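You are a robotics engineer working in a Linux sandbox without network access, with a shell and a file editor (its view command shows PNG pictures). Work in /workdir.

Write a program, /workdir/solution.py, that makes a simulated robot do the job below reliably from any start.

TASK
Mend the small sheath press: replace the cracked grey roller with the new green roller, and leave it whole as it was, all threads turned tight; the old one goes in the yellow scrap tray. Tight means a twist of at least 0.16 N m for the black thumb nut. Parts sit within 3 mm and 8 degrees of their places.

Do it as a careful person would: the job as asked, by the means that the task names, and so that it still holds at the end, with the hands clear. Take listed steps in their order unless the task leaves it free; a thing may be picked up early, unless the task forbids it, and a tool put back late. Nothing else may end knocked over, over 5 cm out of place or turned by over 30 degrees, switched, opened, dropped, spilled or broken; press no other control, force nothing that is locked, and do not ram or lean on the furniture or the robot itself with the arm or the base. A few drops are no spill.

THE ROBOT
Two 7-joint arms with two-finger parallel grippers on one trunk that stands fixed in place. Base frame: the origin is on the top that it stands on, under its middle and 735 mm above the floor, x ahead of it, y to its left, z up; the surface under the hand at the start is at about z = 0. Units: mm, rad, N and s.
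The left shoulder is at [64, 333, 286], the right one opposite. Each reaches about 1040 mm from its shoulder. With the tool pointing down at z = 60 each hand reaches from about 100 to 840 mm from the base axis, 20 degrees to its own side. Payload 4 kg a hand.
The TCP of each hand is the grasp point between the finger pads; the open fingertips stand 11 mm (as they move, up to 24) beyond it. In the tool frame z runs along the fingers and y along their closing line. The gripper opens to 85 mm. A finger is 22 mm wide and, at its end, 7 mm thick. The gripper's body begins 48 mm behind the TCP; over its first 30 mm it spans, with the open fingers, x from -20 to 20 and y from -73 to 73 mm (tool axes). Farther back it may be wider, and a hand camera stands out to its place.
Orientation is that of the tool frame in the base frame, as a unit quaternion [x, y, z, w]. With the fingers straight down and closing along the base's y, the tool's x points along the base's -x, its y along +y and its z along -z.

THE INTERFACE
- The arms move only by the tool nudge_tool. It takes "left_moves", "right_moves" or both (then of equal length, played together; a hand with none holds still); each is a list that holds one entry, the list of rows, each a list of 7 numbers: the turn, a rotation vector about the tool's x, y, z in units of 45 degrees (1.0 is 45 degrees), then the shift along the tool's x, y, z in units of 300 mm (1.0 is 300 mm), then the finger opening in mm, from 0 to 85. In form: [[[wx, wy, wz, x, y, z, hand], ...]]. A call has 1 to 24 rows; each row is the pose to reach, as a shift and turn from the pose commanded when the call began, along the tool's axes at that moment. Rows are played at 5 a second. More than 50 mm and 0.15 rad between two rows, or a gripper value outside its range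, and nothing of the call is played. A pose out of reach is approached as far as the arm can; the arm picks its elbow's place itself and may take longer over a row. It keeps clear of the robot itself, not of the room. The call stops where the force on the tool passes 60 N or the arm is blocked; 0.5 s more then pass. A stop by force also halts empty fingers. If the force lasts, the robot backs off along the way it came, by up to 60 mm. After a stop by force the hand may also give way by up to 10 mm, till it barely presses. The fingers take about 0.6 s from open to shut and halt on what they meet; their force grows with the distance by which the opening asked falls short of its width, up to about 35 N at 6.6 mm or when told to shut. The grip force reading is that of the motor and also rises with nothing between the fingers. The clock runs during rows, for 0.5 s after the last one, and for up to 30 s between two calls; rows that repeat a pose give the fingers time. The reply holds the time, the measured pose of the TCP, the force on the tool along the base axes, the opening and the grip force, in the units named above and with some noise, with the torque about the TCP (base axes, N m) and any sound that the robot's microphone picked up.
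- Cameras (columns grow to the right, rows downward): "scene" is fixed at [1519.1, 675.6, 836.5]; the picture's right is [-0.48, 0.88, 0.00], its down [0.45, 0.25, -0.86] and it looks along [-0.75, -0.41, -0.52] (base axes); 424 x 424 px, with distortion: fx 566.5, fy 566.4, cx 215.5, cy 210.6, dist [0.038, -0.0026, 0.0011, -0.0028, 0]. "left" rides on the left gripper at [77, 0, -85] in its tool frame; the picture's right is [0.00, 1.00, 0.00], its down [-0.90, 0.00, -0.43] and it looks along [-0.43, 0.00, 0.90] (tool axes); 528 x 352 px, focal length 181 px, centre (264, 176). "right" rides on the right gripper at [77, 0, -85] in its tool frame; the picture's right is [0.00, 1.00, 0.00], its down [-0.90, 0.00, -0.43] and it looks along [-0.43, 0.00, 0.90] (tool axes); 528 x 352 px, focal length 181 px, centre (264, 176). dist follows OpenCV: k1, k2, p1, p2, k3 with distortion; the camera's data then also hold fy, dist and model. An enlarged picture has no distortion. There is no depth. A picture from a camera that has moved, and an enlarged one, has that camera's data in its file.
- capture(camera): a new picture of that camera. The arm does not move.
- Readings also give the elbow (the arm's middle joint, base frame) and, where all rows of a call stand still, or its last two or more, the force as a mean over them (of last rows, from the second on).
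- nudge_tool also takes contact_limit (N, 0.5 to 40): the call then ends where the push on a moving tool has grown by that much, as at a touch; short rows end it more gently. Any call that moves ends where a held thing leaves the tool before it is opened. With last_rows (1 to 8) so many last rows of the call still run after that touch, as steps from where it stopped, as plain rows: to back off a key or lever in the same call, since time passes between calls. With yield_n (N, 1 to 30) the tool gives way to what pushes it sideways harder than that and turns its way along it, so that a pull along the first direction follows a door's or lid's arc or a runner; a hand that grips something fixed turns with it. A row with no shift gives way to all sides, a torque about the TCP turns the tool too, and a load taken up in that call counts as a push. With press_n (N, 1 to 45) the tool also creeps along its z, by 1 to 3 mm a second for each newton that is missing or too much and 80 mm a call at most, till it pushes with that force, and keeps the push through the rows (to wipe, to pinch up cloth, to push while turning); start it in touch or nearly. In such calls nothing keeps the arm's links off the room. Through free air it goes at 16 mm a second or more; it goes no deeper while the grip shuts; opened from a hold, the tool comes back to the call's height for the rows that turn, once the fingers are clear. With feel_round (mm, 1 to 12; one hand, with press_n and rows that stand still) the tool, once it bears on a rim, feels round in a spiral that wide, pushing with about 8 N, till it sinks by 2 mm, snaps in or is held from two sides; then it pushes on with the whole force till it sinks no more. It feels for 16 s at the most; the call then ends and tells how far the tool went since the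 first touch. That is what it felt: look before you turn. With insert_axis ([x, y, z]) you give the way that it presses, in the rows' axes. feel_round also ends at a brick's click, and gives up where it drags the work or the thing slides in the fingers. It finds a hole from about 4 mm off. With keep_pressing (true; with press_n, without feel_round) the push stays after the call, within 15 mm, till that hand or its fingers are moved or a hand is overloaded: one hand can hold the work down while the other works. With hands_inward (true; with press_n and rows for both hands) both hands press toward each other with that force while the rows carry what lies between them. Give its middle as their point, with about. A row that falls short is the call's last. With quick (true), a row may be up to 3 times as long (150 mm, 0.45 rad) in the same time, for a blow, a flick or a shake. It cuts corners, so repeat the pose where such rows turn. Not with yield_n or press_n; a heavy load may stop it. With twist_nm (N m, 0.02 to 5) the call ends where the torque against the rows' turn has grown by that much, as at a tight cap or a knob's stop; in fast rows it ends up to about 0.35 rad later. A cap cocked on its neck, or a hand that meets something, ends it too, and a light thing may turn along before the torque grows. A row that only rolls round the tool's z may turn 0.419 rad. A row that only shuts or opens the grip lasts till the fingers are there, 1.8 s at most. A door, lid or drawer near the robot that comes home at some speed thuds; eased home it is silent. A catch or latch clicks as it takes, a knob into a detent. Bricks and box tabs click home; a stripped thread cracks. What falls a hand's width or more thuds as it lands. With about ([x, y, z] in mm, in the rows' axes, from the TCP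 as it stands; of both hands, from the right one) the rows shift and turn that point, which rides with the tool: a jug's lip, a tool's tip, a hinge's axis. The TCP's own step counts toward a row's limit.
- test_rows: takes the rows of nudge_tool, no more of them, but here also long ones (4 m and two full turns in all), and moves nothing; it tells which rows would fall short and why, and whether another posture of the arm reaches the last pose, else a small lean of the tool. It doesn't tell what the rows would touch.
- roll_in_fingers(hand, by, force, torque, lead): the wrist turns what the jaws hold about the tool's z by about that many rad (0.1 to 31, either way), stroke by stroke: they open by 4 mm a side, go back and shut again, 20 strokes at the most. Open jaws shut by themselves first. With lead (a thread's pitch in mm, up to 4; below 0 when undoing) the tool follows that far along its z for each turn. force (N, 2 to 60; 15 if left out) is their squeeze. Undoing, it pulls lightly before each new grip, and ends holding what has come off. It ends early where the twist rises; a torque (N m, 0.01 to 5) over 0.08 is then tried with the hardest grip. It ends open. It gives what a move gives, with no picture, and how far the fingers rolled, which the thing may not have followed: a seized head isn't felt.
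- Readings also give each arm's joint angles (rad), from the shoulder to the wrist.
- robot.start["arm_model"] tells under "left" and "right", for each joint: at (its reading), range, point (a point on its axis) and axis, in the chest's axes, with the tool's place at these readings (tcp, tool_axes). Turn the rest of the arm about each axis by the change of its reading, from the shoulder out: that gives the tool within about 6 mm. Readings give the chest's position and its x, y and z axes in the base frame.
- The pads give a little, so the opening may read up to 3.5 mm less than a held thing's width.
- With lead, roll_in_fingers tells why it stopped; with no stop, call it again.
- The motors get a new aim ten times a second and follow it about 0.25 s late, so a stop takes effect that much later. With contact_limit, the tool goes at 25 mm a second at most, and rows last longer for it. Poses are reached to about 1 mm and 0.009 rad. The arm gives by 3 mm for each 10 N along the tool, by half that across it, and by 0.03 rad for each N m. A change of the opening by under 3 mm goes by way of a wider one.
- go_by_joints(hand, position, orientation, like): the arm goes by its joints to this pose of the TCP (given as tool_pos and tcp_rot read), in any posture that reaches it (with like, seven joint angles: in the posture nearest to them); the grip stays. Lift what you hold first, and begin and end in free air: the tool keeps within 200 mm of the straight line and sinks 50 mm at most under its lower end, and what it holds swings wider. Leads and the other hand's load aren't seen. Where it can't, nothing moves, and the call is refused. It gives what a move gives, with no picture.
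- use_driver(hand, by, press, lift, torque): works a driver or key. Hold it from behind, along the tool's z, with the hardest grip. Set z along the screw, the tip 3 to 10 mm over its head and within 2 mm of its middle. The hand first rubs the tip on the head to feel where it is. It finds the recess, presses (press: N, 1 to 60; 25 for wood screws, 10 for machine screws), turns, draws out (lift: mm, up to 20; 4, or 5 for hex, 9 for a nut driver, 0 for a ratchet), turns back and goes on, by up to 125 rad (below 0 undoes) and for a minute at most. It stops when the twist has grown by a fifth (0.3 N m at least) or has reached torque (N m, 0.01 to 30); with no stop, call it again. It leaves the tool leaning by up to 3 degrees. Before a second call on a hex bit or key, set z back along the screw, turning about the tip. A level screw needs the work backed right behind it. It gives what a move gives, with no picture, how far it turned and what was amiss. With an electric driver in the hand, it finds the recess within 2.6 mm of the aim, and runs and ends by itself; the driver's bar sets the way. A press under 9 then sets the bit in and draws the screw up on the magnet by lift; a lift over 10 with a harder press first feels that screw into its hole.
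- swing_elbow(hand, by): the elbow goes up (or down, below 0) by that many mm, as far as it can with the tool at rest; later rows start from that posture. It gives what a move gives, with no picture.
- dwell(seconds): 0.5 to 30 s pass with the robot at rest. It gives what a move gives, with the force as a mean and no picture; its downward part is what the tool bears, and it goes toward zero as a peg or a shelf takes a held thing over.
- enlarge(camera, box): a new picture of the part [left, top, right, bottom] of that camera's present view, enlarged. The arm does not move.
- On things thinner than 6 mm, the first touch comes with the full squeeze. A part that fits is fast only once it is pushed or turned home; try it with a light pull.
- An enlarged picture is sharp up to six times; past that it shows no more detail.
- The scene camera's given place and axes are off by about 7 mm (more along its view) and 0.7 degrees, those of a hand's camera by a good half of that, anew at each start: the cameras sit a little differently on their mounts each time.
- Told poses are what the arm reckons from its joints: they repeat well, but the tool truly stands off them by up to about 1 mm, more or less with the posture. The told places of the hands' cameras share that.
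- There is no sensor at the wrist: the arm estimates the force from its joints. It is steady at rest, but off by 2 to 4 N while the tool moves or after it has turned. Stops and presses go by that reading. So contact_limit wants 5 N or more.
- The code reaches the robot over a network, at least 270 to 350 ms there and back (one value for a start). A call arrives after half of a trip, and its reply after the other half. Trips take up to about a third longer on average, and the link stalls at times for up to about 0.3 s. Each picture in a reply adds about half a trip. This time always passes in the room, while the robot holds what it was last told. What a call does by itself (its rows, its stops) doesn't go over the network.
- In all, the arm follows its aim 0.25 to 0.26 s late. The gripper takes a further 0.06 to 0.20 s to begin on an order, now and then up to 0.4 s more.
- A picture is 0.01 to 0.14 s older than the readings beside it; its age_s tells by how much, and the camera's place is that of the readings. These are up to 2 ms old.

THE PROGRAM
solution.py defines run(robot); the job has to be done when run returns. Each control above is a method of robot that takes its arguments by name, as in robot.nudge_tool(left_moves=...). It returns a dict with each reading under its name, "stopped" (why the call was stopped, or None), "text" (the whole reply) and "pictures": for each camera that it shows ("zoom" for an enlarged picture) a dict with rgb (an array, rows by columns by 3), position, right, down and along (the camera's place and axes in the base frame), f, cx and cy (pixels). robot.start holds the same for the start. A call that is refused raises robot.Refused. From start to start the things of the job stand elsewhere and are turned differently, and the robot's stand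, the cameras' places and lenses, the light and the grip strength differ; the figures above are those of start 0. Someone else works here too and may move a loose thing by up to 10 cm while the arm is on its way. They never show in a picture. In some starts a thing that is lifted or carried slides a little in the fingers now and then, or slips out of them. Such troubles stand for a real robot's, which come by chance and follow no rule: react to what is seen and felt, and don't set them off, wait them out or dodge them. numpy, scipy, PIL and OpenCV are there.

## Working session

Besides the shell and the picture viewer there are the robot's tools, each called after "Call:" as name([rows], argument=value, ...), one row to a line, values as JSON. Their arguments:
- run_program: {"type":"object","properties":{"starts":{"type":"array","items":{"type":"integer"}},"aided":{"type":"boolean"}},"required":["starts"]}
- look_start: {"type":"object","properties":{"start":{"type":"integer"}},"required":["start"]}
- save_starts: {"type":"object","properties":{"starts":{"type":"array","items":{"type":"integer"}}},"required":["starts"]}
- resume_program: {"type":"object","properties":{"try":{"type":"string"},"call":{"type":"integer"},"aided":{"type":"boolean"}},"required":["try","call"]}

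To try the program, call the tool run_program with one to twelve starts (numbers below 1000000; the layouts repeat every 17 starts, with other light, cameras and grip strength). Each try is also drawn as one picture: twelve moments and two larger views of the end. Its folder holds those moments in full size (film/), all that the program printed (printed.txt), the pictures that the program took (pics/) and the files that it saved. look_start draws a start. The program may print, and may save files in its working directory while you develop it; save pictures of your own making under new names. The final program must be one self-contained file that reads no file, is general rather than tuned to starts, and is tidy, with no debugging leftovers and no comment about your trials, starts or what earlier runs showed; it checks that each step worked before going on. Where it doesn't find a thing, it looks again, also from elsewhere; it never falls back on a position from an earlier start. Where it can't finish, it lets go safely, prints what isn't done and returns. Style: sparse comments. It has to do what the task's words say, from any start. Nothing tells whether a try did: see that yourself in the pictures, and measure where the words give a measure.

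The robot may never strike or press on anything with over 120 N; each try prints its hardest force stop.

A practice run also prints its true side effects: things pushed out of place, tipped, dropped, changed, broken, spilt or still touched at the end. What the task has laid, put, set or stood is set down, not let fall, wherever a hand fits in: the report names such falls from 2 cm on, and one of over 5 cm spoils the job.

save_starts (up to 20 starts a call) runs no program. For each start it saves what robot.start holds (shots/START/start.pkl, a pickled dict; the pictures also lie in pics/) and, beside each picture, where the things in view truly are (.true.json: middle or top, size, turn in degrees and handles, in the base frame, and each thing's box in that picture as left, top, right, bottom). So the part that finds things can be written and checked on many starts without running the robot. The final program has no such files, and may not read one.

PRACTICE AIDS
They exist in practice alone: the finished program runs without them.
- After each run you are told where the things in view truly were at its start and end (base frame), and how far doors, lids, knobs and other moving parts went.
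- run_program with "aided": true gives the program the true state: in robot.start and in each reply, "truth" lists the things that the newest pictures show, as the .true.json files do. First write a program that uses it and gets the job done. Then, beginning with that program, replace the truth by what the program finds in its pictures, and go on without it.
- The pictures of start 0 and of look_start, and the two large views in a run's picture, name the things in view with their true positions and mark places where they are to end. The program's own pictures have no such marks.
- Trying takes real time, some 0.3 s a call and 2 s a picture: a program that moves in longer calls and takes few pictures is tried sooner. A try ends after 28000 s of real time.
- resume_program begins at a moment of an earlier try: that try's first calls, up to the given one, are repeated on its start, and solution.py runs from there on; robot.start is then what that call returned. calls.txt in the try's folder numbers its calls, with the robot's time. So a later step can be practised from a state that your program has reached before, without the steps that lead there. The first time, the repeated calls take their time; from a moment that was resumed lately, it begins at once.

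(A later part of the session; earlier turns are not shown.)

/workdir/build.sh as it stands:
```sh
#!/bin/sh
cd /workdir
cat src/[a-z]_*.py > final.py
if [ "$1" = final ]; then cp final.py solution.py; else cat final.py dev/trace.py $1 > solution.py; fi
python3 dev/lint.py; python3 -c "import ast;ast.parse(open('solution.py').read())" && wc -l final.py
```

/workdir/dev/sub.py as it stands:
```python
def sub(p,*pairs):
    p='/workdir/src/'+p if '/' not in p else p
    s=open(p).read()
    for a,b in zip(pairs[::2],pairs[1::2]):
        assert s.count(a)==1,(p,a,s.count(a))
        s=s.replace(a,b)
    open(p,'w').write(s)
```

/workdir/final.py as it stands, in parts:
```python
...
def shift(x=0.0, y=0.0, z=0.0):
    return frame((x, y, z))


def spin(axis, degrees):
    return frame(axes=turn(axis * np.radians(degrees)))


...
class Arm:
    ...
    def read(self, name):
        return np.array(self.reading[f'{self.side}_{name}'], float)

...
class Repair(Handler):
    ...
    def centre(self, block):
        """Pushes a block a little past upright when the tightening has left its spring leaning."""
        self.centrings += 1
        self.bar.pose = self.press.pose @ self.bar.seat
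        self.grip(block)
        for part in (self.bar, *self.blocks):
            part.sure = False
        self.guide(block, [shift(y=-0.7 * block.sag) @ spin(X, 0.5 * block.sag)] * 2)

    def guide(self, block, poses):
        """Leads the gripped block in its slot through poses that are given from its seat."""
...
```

```bash
cd /workdir && cat src/g_sight.py src/h_handle.py
```

```text
FAIR_MATCH, GOOD_MATCH, SURE_MATCH = 0.35, 0.55, 0.78
FIRST_LOOKS = [frame(place) @ spin(Y, -15) @ DOWN for place in ((560, 200, 380), (520, 0, 400), (520, 420, 380))]
BOARD_LOOKS = ((300, 20), (120, 130), (-120, 130), (-300, 20), (-100, -80), (130, -80), (430, 20))


class Lookout(Cell):
    """Finds things with the left hand's camera."""

    def look(self, points=None):
        view = self.arm.look(points)
        if self.held:
            self.held.pose = view.tool @ self.hold
        return view

    def get_ready(self, fitted):
        """Takes the right hand out of the way, finds the press and calibrates the camera on it."""
        right = Arm(self.robot, 'right', self.robot.start)
        right.play(right.path(right.aim, shift(-40, -260, max(400 - right.aim[2, 3], 0)) @ right.aim, 40))
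        self.arm = Arm(self.robot, 'left', right.reading)
        pads = []
        for pose in FIRST_LOOKS:
            self.arm.go_by_joints(pose)
            pads = pads or self.calibrate_on_pads()
            if self.find_press() and self.measure_press(fitted, pads):
                return
        raise Trouble('the press was not found')

    def calibrate_on_pads(self):
        View.mount, pads = np.eye(4), []
        for opening in (45, 85):
            self.arm.grip(opening)
            self.arm.grip(opening)
            for sign in (-1, 1):
                pad = apply(self.arm.pose, [0, sign * (opening / 2 + 3), fingertip(opening) - 18])
                view = self.look(padded(pad[None], 22))
                view.hand = Thing(pad_seams(self.arm.width), view.tool)
                pads.append((view, view.hand))
        shifts = grid(1.5, 13.5, 13.5, 15)
        scores = sum(view.edge_scores(pad, shifts @ view.told[:3, :3].T, 1.5, []) for view, pad in pads)
        View.mount = frame(-shifts[scores.argmax()])
        fit([], [], [], [], 1.5, (3, 3, 3, 0.3, 0.3, 0.3), pads)
        return pads

    def find_press(self):
        view = self.look()
        whole = Thing(PRESS + FITTED_PARTS, shift(*view.tool[:2, 3], 12))
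        shifts = view.likely(whole, grid(6, 330, 330, 0))
        if not len(shifts):
            return False
        for pose in guesses([view], whole, [whole.pose @ spin(Z, yaw) for yaw in range(0, 360, 6)], shifts, 6, [], 4, 18):
            zoom = self.look(padded(whole.at(pose).points, 15))
            poses = [pose @ spin(Z, yaw + flip) for yaw in range(-6, 7, 2) for flip in (0, 180)]
            match, pose = zoom.refine(whole, poses, grid(2, 12, 12, 4), (3, 3, 3, 0, 0, 2), [])
            if match > GOOD_MATCH:
                self.press = Thing(PRESS, pose)
                outward = pose[:3, 0] @ (pose[:3, 3] - self.arm.shoulder) > 0
                self.facing = (pose @ spin(Z, 0 if outward else 180) @ DOWN)[:3, :3]
                return True
        return False

    def measure_press(self, fitted, pads):
        for part in fitted:
            part.pose = self.press.pose @ part.seat
        views = []
        for x, height, yaw in ((0, 280, 90), (0, 280, -90), (0, 280, 0), (STUD_X, 235, 0), (-STUD_X, 235, 0)):
            self.travel(frame(apply(self.press.pose, [x, 0, height]), turn(Z * np.radians(yaw)) @ self.facing))
            near = norm(self.press.points - apply(self.press.pose, [x, 0, 130])) < (60 if x else 200)
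            views.append(self.look(padded(self.press.points[near], 25)))
        board = apply(self.press.pose, grid(10, 150, 130, 0) + [0, 50, 0])
        samples = [view.sample(view.rgb, board[view.shown(board, self.others())]) for view in views[:3]]
        View.white = np.median(np.concatenate(samples), axis=0)
        clues = [part for part in fitted if isinstance(part, (Nut, Bar))]
        rest = [part for part in fitted if part not in clues]
        slacks = [(3, 3, 3, 0, 0, 2)] + [part.slack for part in clues]
        for reach in (3, 1):
            fit(views, [self.press, *clues], slacks, rest, reach, (1, 1, 1, 0.4, 0.4, 0.4), pads)
        for part in fitted:
            part.pose, part.sure = self.press.pose @ part.seat, True
        return min(view.match(self.press, fitted) for view in views) > FAIR_MATCH

    def sight_press(self, x):
        """The press's pose as it shows from where the hand now is, at its end towards x."""
        press, others = self.press.at(self.press.pose), self.others()[1:]
        local = skeleton(tuple(PRESS))
        view = self.look(padded(press.points[(local[:, 0] * np.sign(x) > 70) & (local[:, 2] > 100)], 5))
        fit([view], [press], [(1.5, 1.5, 0.2, 0, 0, 0.05)], others, 1.5)
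        if view.match(press, others) < FAIR_MATCH:
            raise Trouble('the press is not where it was')
        return press.pose

    def vantage(self, point, distances, yaw=0, aside=0):
        """A free pose of the tool that shows the point, or None."""
        axis = np.cross(unit((point - self.arm.shoulder) * [1, 1, 0]), Z)
        for distance in distances:
            poses = np.array([frame(point, turn(axis * np.radians(lean)) @ turn(Z * np.radians(yaw)) @ self.facing)
                              @ shift(aside, 0, -distance) for lean in range(-20, 61, 4)])
            costs = self.awkward(poses)
            for best in np.argsort(costs)[:3]:
                if np.isfinite(costs[best]) and self.free(poses[best], 15):
                    return poses[best]
        return None

    def viewpoint(self, part, views):
        """A pose from which the part is seen well, and from another side than in these views."""
        distances = 110 + 0.4 * part.size.max() + np.array([0, 60, 130])
        poses = [self.vantage(part.middle, distances, yaw, aside) for yaw in range(-90, 91, 45) for aside in (0, 60)]

        def worth(pose):
            eye = (pose @ LENS)[:3, 3]
            hidden = np.any([other.hides(eye, part.points) for other in self.others(part)], axis=0).mean()
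            parallax = min([45] + [angle(eye - part.middle, view.eye - part.middle) for view in views])
            return parallax / 45 - 2 * hidden - norm(eye - part.middle) / 500 - self.awkward(pose) / 10

        poses = [pose for pose in poses if pose is not None]
        if not poses:
            raise Trouble(f'the {part.name} cannot be looked at')
        return max(poses, key=worth)

    def track(self, part):
        """Measures the part where and as it is thought to lie, and tells whether it is there."""
        view = self.look(padded(part.points, 10))
        if view.shown(part.points, self.others(part)).mean() < 0.3:
            return part.sure
        match, pose = view.refine(part, [part.pose], grid(2, 8, 8, 0), part.slack, self.others(part))
        part.sure = match > GOOD_MATCH
        if part.sure:
            part.pose = pose
        return part.sure

    def credit(self, trial, views):
        """How well a part that lies so explains the views."""
        others, points = self.others(trial), trial.points
        sunk = -min(0, *(other.gap(points).min() for other in self.obstacles(trial)))
        matches = [view.match(trial, others) * min(1, 0.6 + view.shown(points, others).mean()) for view in views]
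        return np.mean(matches) - np.ptp(matches) / 4 - max(sunk - 2.5, 0) / 20

    def survey(self, part, first=None):
        """Measures the part from two sides, however it lies about there, and tells whether it is there."""
        views = [first] if first else []
        while len(views) < 2:
            self.travel(self.viewpoint(part, views))
            views.append(self.look(padded(part.points, 30)))
        others, found = self.others(part), [part.at(self.press.pose @ pose) for pose in part.usual_poses()]
        for trial in found:
            fit(views, [trial], [(1.5, 1.5, 1, 4, 2, 2)], others, 2)
        if not first:
            found += locate(views, part, [part.pose @ spin(axis, tilt) for axis in (X, Y) for tilt in (-9, 0, 9)], others, 3)
        if max((self.credit(trial, views) for trial in found), default=0) < SURE_MATCH:
            found += [trial for guise in part.guises() for trial in locate(views, guise, guise.attitudes(3), others, 5)]
        best = max(found, key=lambda trial: self.credit(trial, views))
        part.sure = self.credit(best, views) > GOOD_MATCH
        if part.sure:
            part.pose = max((best.pose @ twin for twin in part.twins()), key=lambda pose: pose[2, 2] - abs(pose[2, 1]))
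            if isinstance(part, Block):
                self.check_spring(part, views)
        return part.sure

    def check_spring(self, block, views):
        """Sees whether the block still bears its spring, and how far that sags to one side of the press."""
        spring = block.spring.at(block.pose @ block.spring_seat)
        others = [other for other in self.others(block) if other is not block.spring] + [Thing(Block.bare, block.pose)]
        red = np.concatenate([view.sample(view.colour_map('red'), points) for view in views
                              for points in [view.surface(spring, others)[0]] if len(points)] + [np.ones(5)])
        block.shapes = Block.sprung if red.mean() > 0.4 else Block.bare
        fit(views, [spring], [(1.5, 1.5, 0.7, 2, 1, 0)], others, 2)
        block.sag = self.on_press(spring.pose)[1, 3]
        if block.shapes is Block.sprung or block.spring.pose is None:
            block.spring.pose = spring.pose
            self.lose(block.spring)

    def places_near(self, point, step, others):
        """Places round the point, on the ground and on top of known things."""
        level = point + grid(step, 190, 190, 0)
        level = level[apply(inverse(self.press.pose), level)[:, 1] > LEAFLET_EDGE]
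        heights = [((1 - thing.entry(point + 1e6 * Z, level).min(0)) * 1e6).clip(-20) for thing in [self.obstacles()[0], *others]]
        ground, top = heights[0], np.max(heights, axis=0)
        return np.concatenate([level + ground[:, None] * Z, (level + top[:, None] * Z)[top > ground]])

    def scan(self, part, point):
        """Searches the present view round the point for the part."""
        view, others = self.look(), self.others(part)
        step = 5 if isinstance(part, Tray) else 3
        poses = [frame(point, self.press.pose[:3, :3]) @ pose for pose in part.level_poses()]
        shifts = self.places_near(point, step, others) - point
        shifts = view.likely(part.at(poses[0]), shifts[view.shown(part.at(poses[0]).middle + shifts, others)])
        sightings = []
        for pose in guesses([view], part, poses, shifts, step, [], 5, 12) if len(shifts) else []:
            trial = part.at(pose)
            zoom = self.look(padded(trial.points, 25))
            sightings.append((*zoom.refine(trial, trial.attitudes(), grid(2, 8, 8, 0), LOOSE, others), zoom))
            if sightings[-1][0] > SURE_MATCH:
                break
        try:
            for match, part.pose, zoom in sorted(sightings, key=lambda sighting: -sighting[0])[:3]:
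                if match > FAIR_MATCH and self.survey(part, zoom):
                    break
        finally:
            part.pose = part.pose if part.sure else None
        return part.sure

    def seek(self, part):
        """Looks for the part where it was, then in its seat if it was near that, and then all over the board."""
        if not self.held:
            self.arm.opening = 85
        for in_seat in (False, True):
            if in_seat and part.seat is not None and norm(part.seat[:2, 3] - part.hint) < 30:
                part.pose = self.press.pose @ part.seat
            if part.pose is not None:
                if self.survey(part):
                    return
                self.lose(part)
        looks = [(part.hint, yaw) for yaw in (0, 80, -80)]
        looks += [(place, 0) for place in sorted(BOARD_LOOKS, key=lambda place: norm(np.subtract(place, part.hint)))]
        for place, yaw in looks:
            point = self.on_board(*place)
            pose = self.vantage(point, (220, 280, 170), yaw + 10 * CHANCE.normal())
            if pose is not None:
                self.travel(pose, lowest=210)
                if self.scan(part, point):
                    return
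        raise Trouble(f'the {part.name} was not found')


class Handler(Lookout):
    """Picks things up and sets them down."""

    def fits(self, part, tool, width, room, margin=1.5):
        """Whether the hand, open by so much more than the width, can come to the tool's pose and shut on the part there."""
        obstacles = self.obstacles(part)
        way = [tool, tool @ shift(z=-15), tool @ shift(z=-35), hover(tool)]
        return (self.arm.reaches(way)
                and hand(round(width)).at(tool).clear_of(obstacles, 0.5)
                and all(hand(round(width + room)).at(pose).clear_of(obstacles[1:], margin)
                        and hand(round(width + room)).at(pose).clear_of([part], 1) for pose in way))

    @staticmethod
    def levelled(part):
        """The part's pose, set upright about the place of the grip if it leans only a little."""
        if angle(part.pose[:3, 2], Z) > (3 if part.size[0] > 100 else 7):
            return part.pose
        return turn_about(apply(part.pose, part.contact * Z), np.cross(part.pose[:3, 2], Z)) @ part.pose

    def grasps_for(self, part, most_regrasps=9):
        """The twins of the part's frame and the numbers of the grasps that may suit it where it lies, best first."""
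        twins = np.array(part.twins())
        tools = self.levelled(part) @ twins[:, None] @ part.grasps
        twin, grasp = np.nonzero((lean_of(tools) < MOST_LEAN) & (part.regrasps <= most_regrasps))
        tools = tools[twin, grasp]
        crank = Thing(CRANK_CIRCLE, self.press.pose).gap(tools[:, :3, 3] - 50 * tools[:, :3, 2])
        costs = part.costs[grasp] + self.awkward(tools) + 10 * abs(tools[:, 2, 1]) + (30 - crank).clip(0) / 10
        costs += np.clip(part.tries - 1, 0, 4) * CHANCE.random(len(costs))
        ground = min(part.points[:, 2].min() + 1, self.press.place[2])
        costs[lowest_of_hand(tools, part.width) < ground] = np.inf
        return [(twins[twin[k]], grasp[k]) for k in np.argsort(costs)[:np.isfinite(costs).sum()]]

    def plan_grasp(self, part):
        for (twin, grasp), room in itertools.product(self.grasps_for(part), (16, 8)):
            if self.fits(part, self.levelled(part) @ twin @ part.grasps[grasp], part.widths[grasp], room):
                return twin, part.grasps[grasp], part.widths[grasp], room
        raise Trouble(f'the {part.name} cannot be gripped where it lies')

    def approach(self, part):
        """Brings the open fingers round the part, and gives the grasp and the part's width there."""
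        for _ in range(5):
            twin, grasp, width, room = self.plan_grasp(part)
            self.arm.opening = round(width + room)
            planned = self.levelled(part) @ twin @ grasp
            self.travel(hover(planned))
            if not self.track(part):
                self.seek(part)
                continue
            tool = self.levelled(part) @ twin @ grasp
            if norm(tool[:3, 3] - planned[:3, 3]) < 6 and self.fits(part, raised(tool, 1), width, room, 0.5):
                part.pose = part.pose @ twin
                self.arm.move(tool @ shift(z=-35))
                if self.arm.probe(tool, 10) and norm(self.arm.pose[:3, 3] - tool[:3, 3]) > 3:
                    raise Trouble(f'the fingers met something at the {part.name}')
                return grasp, width
        raise Trouble(f'the {part.name} does not stay in its place')

    def grip(self, part):
        part.tries += 1
        grasp, width = self.approach(part)
        self.arm.grip(0)
        if abs(self.arm.width - width + 0.5) > 3:
            raise Trouble(f'the fingers missed the {part.name}')
        self.note_hold(part, grasp)

    def note_hold(self, part, grasp):
        self.held, self.hold, self.girth = part, inverse(grasp), self.arm.width

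    def pick(self, part):
        self.grip(part)
        self.lift()
        part.tries = 0
        self.insist_on_hold()

    def lift(self):
        """Lifts the held part clear: straight up if that way is free, or else back along the fingers."""
        arm, part, start = self.arm, self.held, self.arm.aim
        part.pose = arm.pose @ self.hold
        if self.over_press(part):
            goal = raised(arm.aim, max(part.mouth + 17 - self.on_press(part.pose)[2, 3], 20))
        else:
            goals = [self.lifted(raised(arm.aim, 35), 0), raised(arm.aim @ shift(z=-45), 8)]
            goal = max(goals, key=lambda goal: all(self.free(pose, -2) for pose in arm.path(arm.aim, goal, 10)))
        for force in (12, 20, 25):
            stopped = arm.probe(goal, force, 5)
            self.check_grip()
            if not stopped:
                return
        self.lower(start)
        self.let_go()
        raise Trouble(f'the {part.name} is stuck')

    def measure_hold(self):
        """Measures how the part sits in the fingers, and tells whether that could be seen."""
        part = self.held
        points = part.at(self.arm.pose @ self.hold).points
        views = [self.look(padded(points, 8))]
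        ahead = apply(inverse(self.arm.pose), points)[:, 0]
        if ahead.max() > 50:
            views.append(self.look(padded(points[ahead > min(ahead.max(), 105) - 35], 8)))
        tool, closing = views[0].tool, abs(self.hold[1, :3])
        slack = np.r_[3 - 2.6 * closing, 0.7 + 4.3 * closing] * (np.array(part.slack) > 0)
        for reach, leans, enough in ((4, [0], 0.65), (16, range(-60, 61, 5), GOOD_MATCH)):
            poses = [tool @ turn_about(part.depth * Z, np.radians(lean) * Y) @ self.hold for lean in leans]
            match, pose = views[0].refine(part, poses, grid(2, reach, 0, reach) @ tool[:3, :3].T, slack, [])
            if match > enough:
                part.pose = pose
                fit(views, [part], [slack], [], 1.5)
                self.hold = inverse(tool) @ part.pose
                return True
        return False

    def insist_on_hold(self):
        if not self.measure_hold():
            raise Trouble(f'the {self.held.name} does not sit in the fingers as it should')

    def tool_for(self, pose):
        return pose @ inverse(self.hold)

    def footprint(self, pose):
        """Points of the board's top, in the press's frame, that the held part and the fingers need."""
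        tips = apply(self.tool_for(pose), [[0, side * (self.girth / 2 + 14), 20] for side in (-1, 1)])
        points = apply(inverse(self.press.pose), np.r_[self.held.at(pose).points, tips])[:, :2]
        centre, size, yaw = cv2.minAreaRect(np.float32(points))
        return apply(shift(*centre) @ spin(Z, yaw), grid(4, *np.add(size, 16) / 2, 0))

    def looks_bare(self, pose, view):
        points = apply(self.press.pose, self.footprint(pose))
        others = self.obstacles(self.held)[1:] + [self.held.at(view.tool @ self.hold)]
        points = points[np.all([view.shown(points + offset, others) for offset in grid(6, 6, 6, 0)], axis=0)]
        return len(points) < 30 or np.mean(view.sample(view.colour_map('board'), points) < 0.2) < 0.06

    def room_at(self, pose):
        """Whether the held part can be set down so, leaving room to grip it better than now and to grip its neighbours."""
        part, tool = self.held.at(pose), self.tool_for(pose)
        loose = self.obstacles(part, wary=True)[1:]
        hands = [hand(round(other.width + 16)).at(other.pose @ other.grasp()) for other in self.others(part)[1:]
                 if other.seat is not None and angle(other.pose[:3, 2], Z) < 10 and not self.over_press(other)]
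        if not (part.clear_of(loose, 10) and part.clear_of(hands, 5) and self.arm.reaches(hover(tool))
                and hand(round(self.girth + 16)).at(tool).clear_of(loose, 7) and BOARD.gap(self.footprint(pose)).max() < 0.1):
            return False
        grasps = self.grasps_for(part, part.quarter_turns(pose))[:8]
        tools = [(pose @ twin @ part.grasps[grasp], part.widths[grasp]) for twin, grasp in grasps]
        return any(self.arm.strain(tool) < 2 and self.fits(part, raised(tool, 1), width, 16, 7) for tool, width in tools)

    def gaps_at(self, spots, height):
        points = apply(self.press.pose, np.c_[spots, np.full(len(spots), height)])
        return np.min([thing.gap(points) for thing in self.obstacles(self.held, wary=True)[1:]], axis=0)

    def free_spot(self, views):
        """A pose on the board for the held part, as nearly upright as the grip allows."""
        part, spots = self.held, grid(15, 600, 350)
        spots = part.spot + spots[np.argsort(norm(spots))]
        spots = spots[BOARD.gap(np.c_[spots, np.full(len(spots), -1)]) < 0]
        spots = spots[self.gaps_at(spots, 10) > 10 + part.size.min() / 2]
        yaws = np.array([spin(Z, yaw) for yaw in range(0, 360, 15)])
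        for rest in part.rests:
            low = lowest_of_hand(self.tool_for(rest), self.girth)
            if lean_of(self.tool_for(rest)) > MOST_LEAN + 5 or low < -4:
                continue
            for x, y in spots:
                poses = self.press.pose @ shift(x, y, max(0.5 - low, 0)) @ yaws @ rest
                tools = self.tool_for(poses)
                costs = np.where(self.arm.strain(tools) < 2, self.awkward(tools), np.inf)
                for best in np.argsort(costs)[:min(9, np.isfinite(costs).sum())]:
                    if self.room_at(poses[best]) and all(self.looks_bare(poses[best], view) for view in views):
                        return poses[best]
        raise Trouble(f'there is no room for the {part.name}')

    def park(self):
        """Sets the held part down on a bare place of the board."""
        views = []
        for _ in range(4):
            pose = self.free_spot(views)
            self.travel(hover(self.tool_for(pose)))
            views.append(self.look())
            if self.looks_bare(pose, views[-1]):
                break
        self.set_down(pose)

    def set_down(self, pose):
        self.travel(raised(self.tool_for(pose), 20))
        self.insist_on_hold()
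        tool = self.tool_for(pose)
        self.arm.move(raised(tool, 8))
        if self.lower(raised(tool, -1.5)) > 6:
            self.unknown_things.append(self.held.at(pose))
            raise Trouble(f'the {self.held.name} met something on its way down')
        self.let_go()

    def put_down_by_feel(self):
        """Sets down what the fingers hold, however it hangs, on the most open place of the board."""
        spots = grid(20, 300, 80) + [0, 40]
        tools = np.array([frame(self.on_board(*spot) + 20 * Z, self.facing) for spot in spots])
        for tool in tools[np.argsort(20 * self.arm.strain(tools) - self.gaps_at(spots, 30))]:
            if self.free(raised(tool, 150), 12) and hand(85).at(tool).clear_of(self.obstacles(self.held, wary=True)[1:], 5):
                self.travel(raised(tool, 150), lowest=270)
                self.lower(tool)
                return self.let_go()
        raise Trouble(f'there is no room for the {self.held.name}')

    def lower(self, tool):
        """Goes gently down to the pose, and tells by how much the tool stays above it."""
        for _ in range(4):
            before = self.arm.pose[2, 3]
            met = self.arm.probe(tool, 9, 3)
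            self.check_grip()
            if not met or before - self.arm.pose[2, 3] < 0.7:
                break
        return self.arm.pose[2, 3] - tool[2, 3]

    def let_go(self):
        part, self.held = self.held, None
        part.pose, part.sure = self.arm.pose @ self.hold, False
        self.arm.grip(min(self.girth + 12, 85))
        self.back_off()
        if angle(part.pose[:3, 2], Z) < 7 and not self.over_press(part):
            self.track(part)

    def back_off(self):
        clear = self.lifted(hover(self.arm.aim), 0)
        self.arm.probe(self.arm.aim @ shift(z=-25), 15, 5)
        self.arm.move(clear)

    def recover(self, attempt):
        """Empties the hand safely, lifts it clear and puts the arm's joints in order."""
        if self.held:
            self.check_grip()
            if not self.free(self.arm.aim, 12):
                self.lift()
            part = self.held
            if attempt < 3 and self.measure_hold():
                self.park()
            else:
                self.put_down_by_feel()
            part.sure = False
        elif not self.free(self.arm.aim, 15):
            self.arm.grip(min(max(self.arm.width, self.arm.opening) + 6, 85))
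            self.back_off()
        self.travel(self.lifted(self.arm.aim, 300))
        if self.arm.read('joint angles')[5] < 0 or abs(self.arm.read('joint angles')[4]) > 1.5:
            self.arm.go_by_joints(FIRST_LOOKS[0])
```

```bash
cd /workdir && python3 - <<'E'
exec(open('dev/sub.py').read())
sub('i_job.py', """        self.guide(block, [shift(y=-0.7 * block.sag) @ spin(X, 0.5 * block.sag)] * 2)""",
"""        push = block.sag + np.copysign(0.6, block.sag)
        self.guide(block, [shift(y=-0.7 * push) @ spin(X, 0.5 * push)] * 2)""")
E
./build.sh final && cmp final.py solution.py
```

```text
1693 final.py
```

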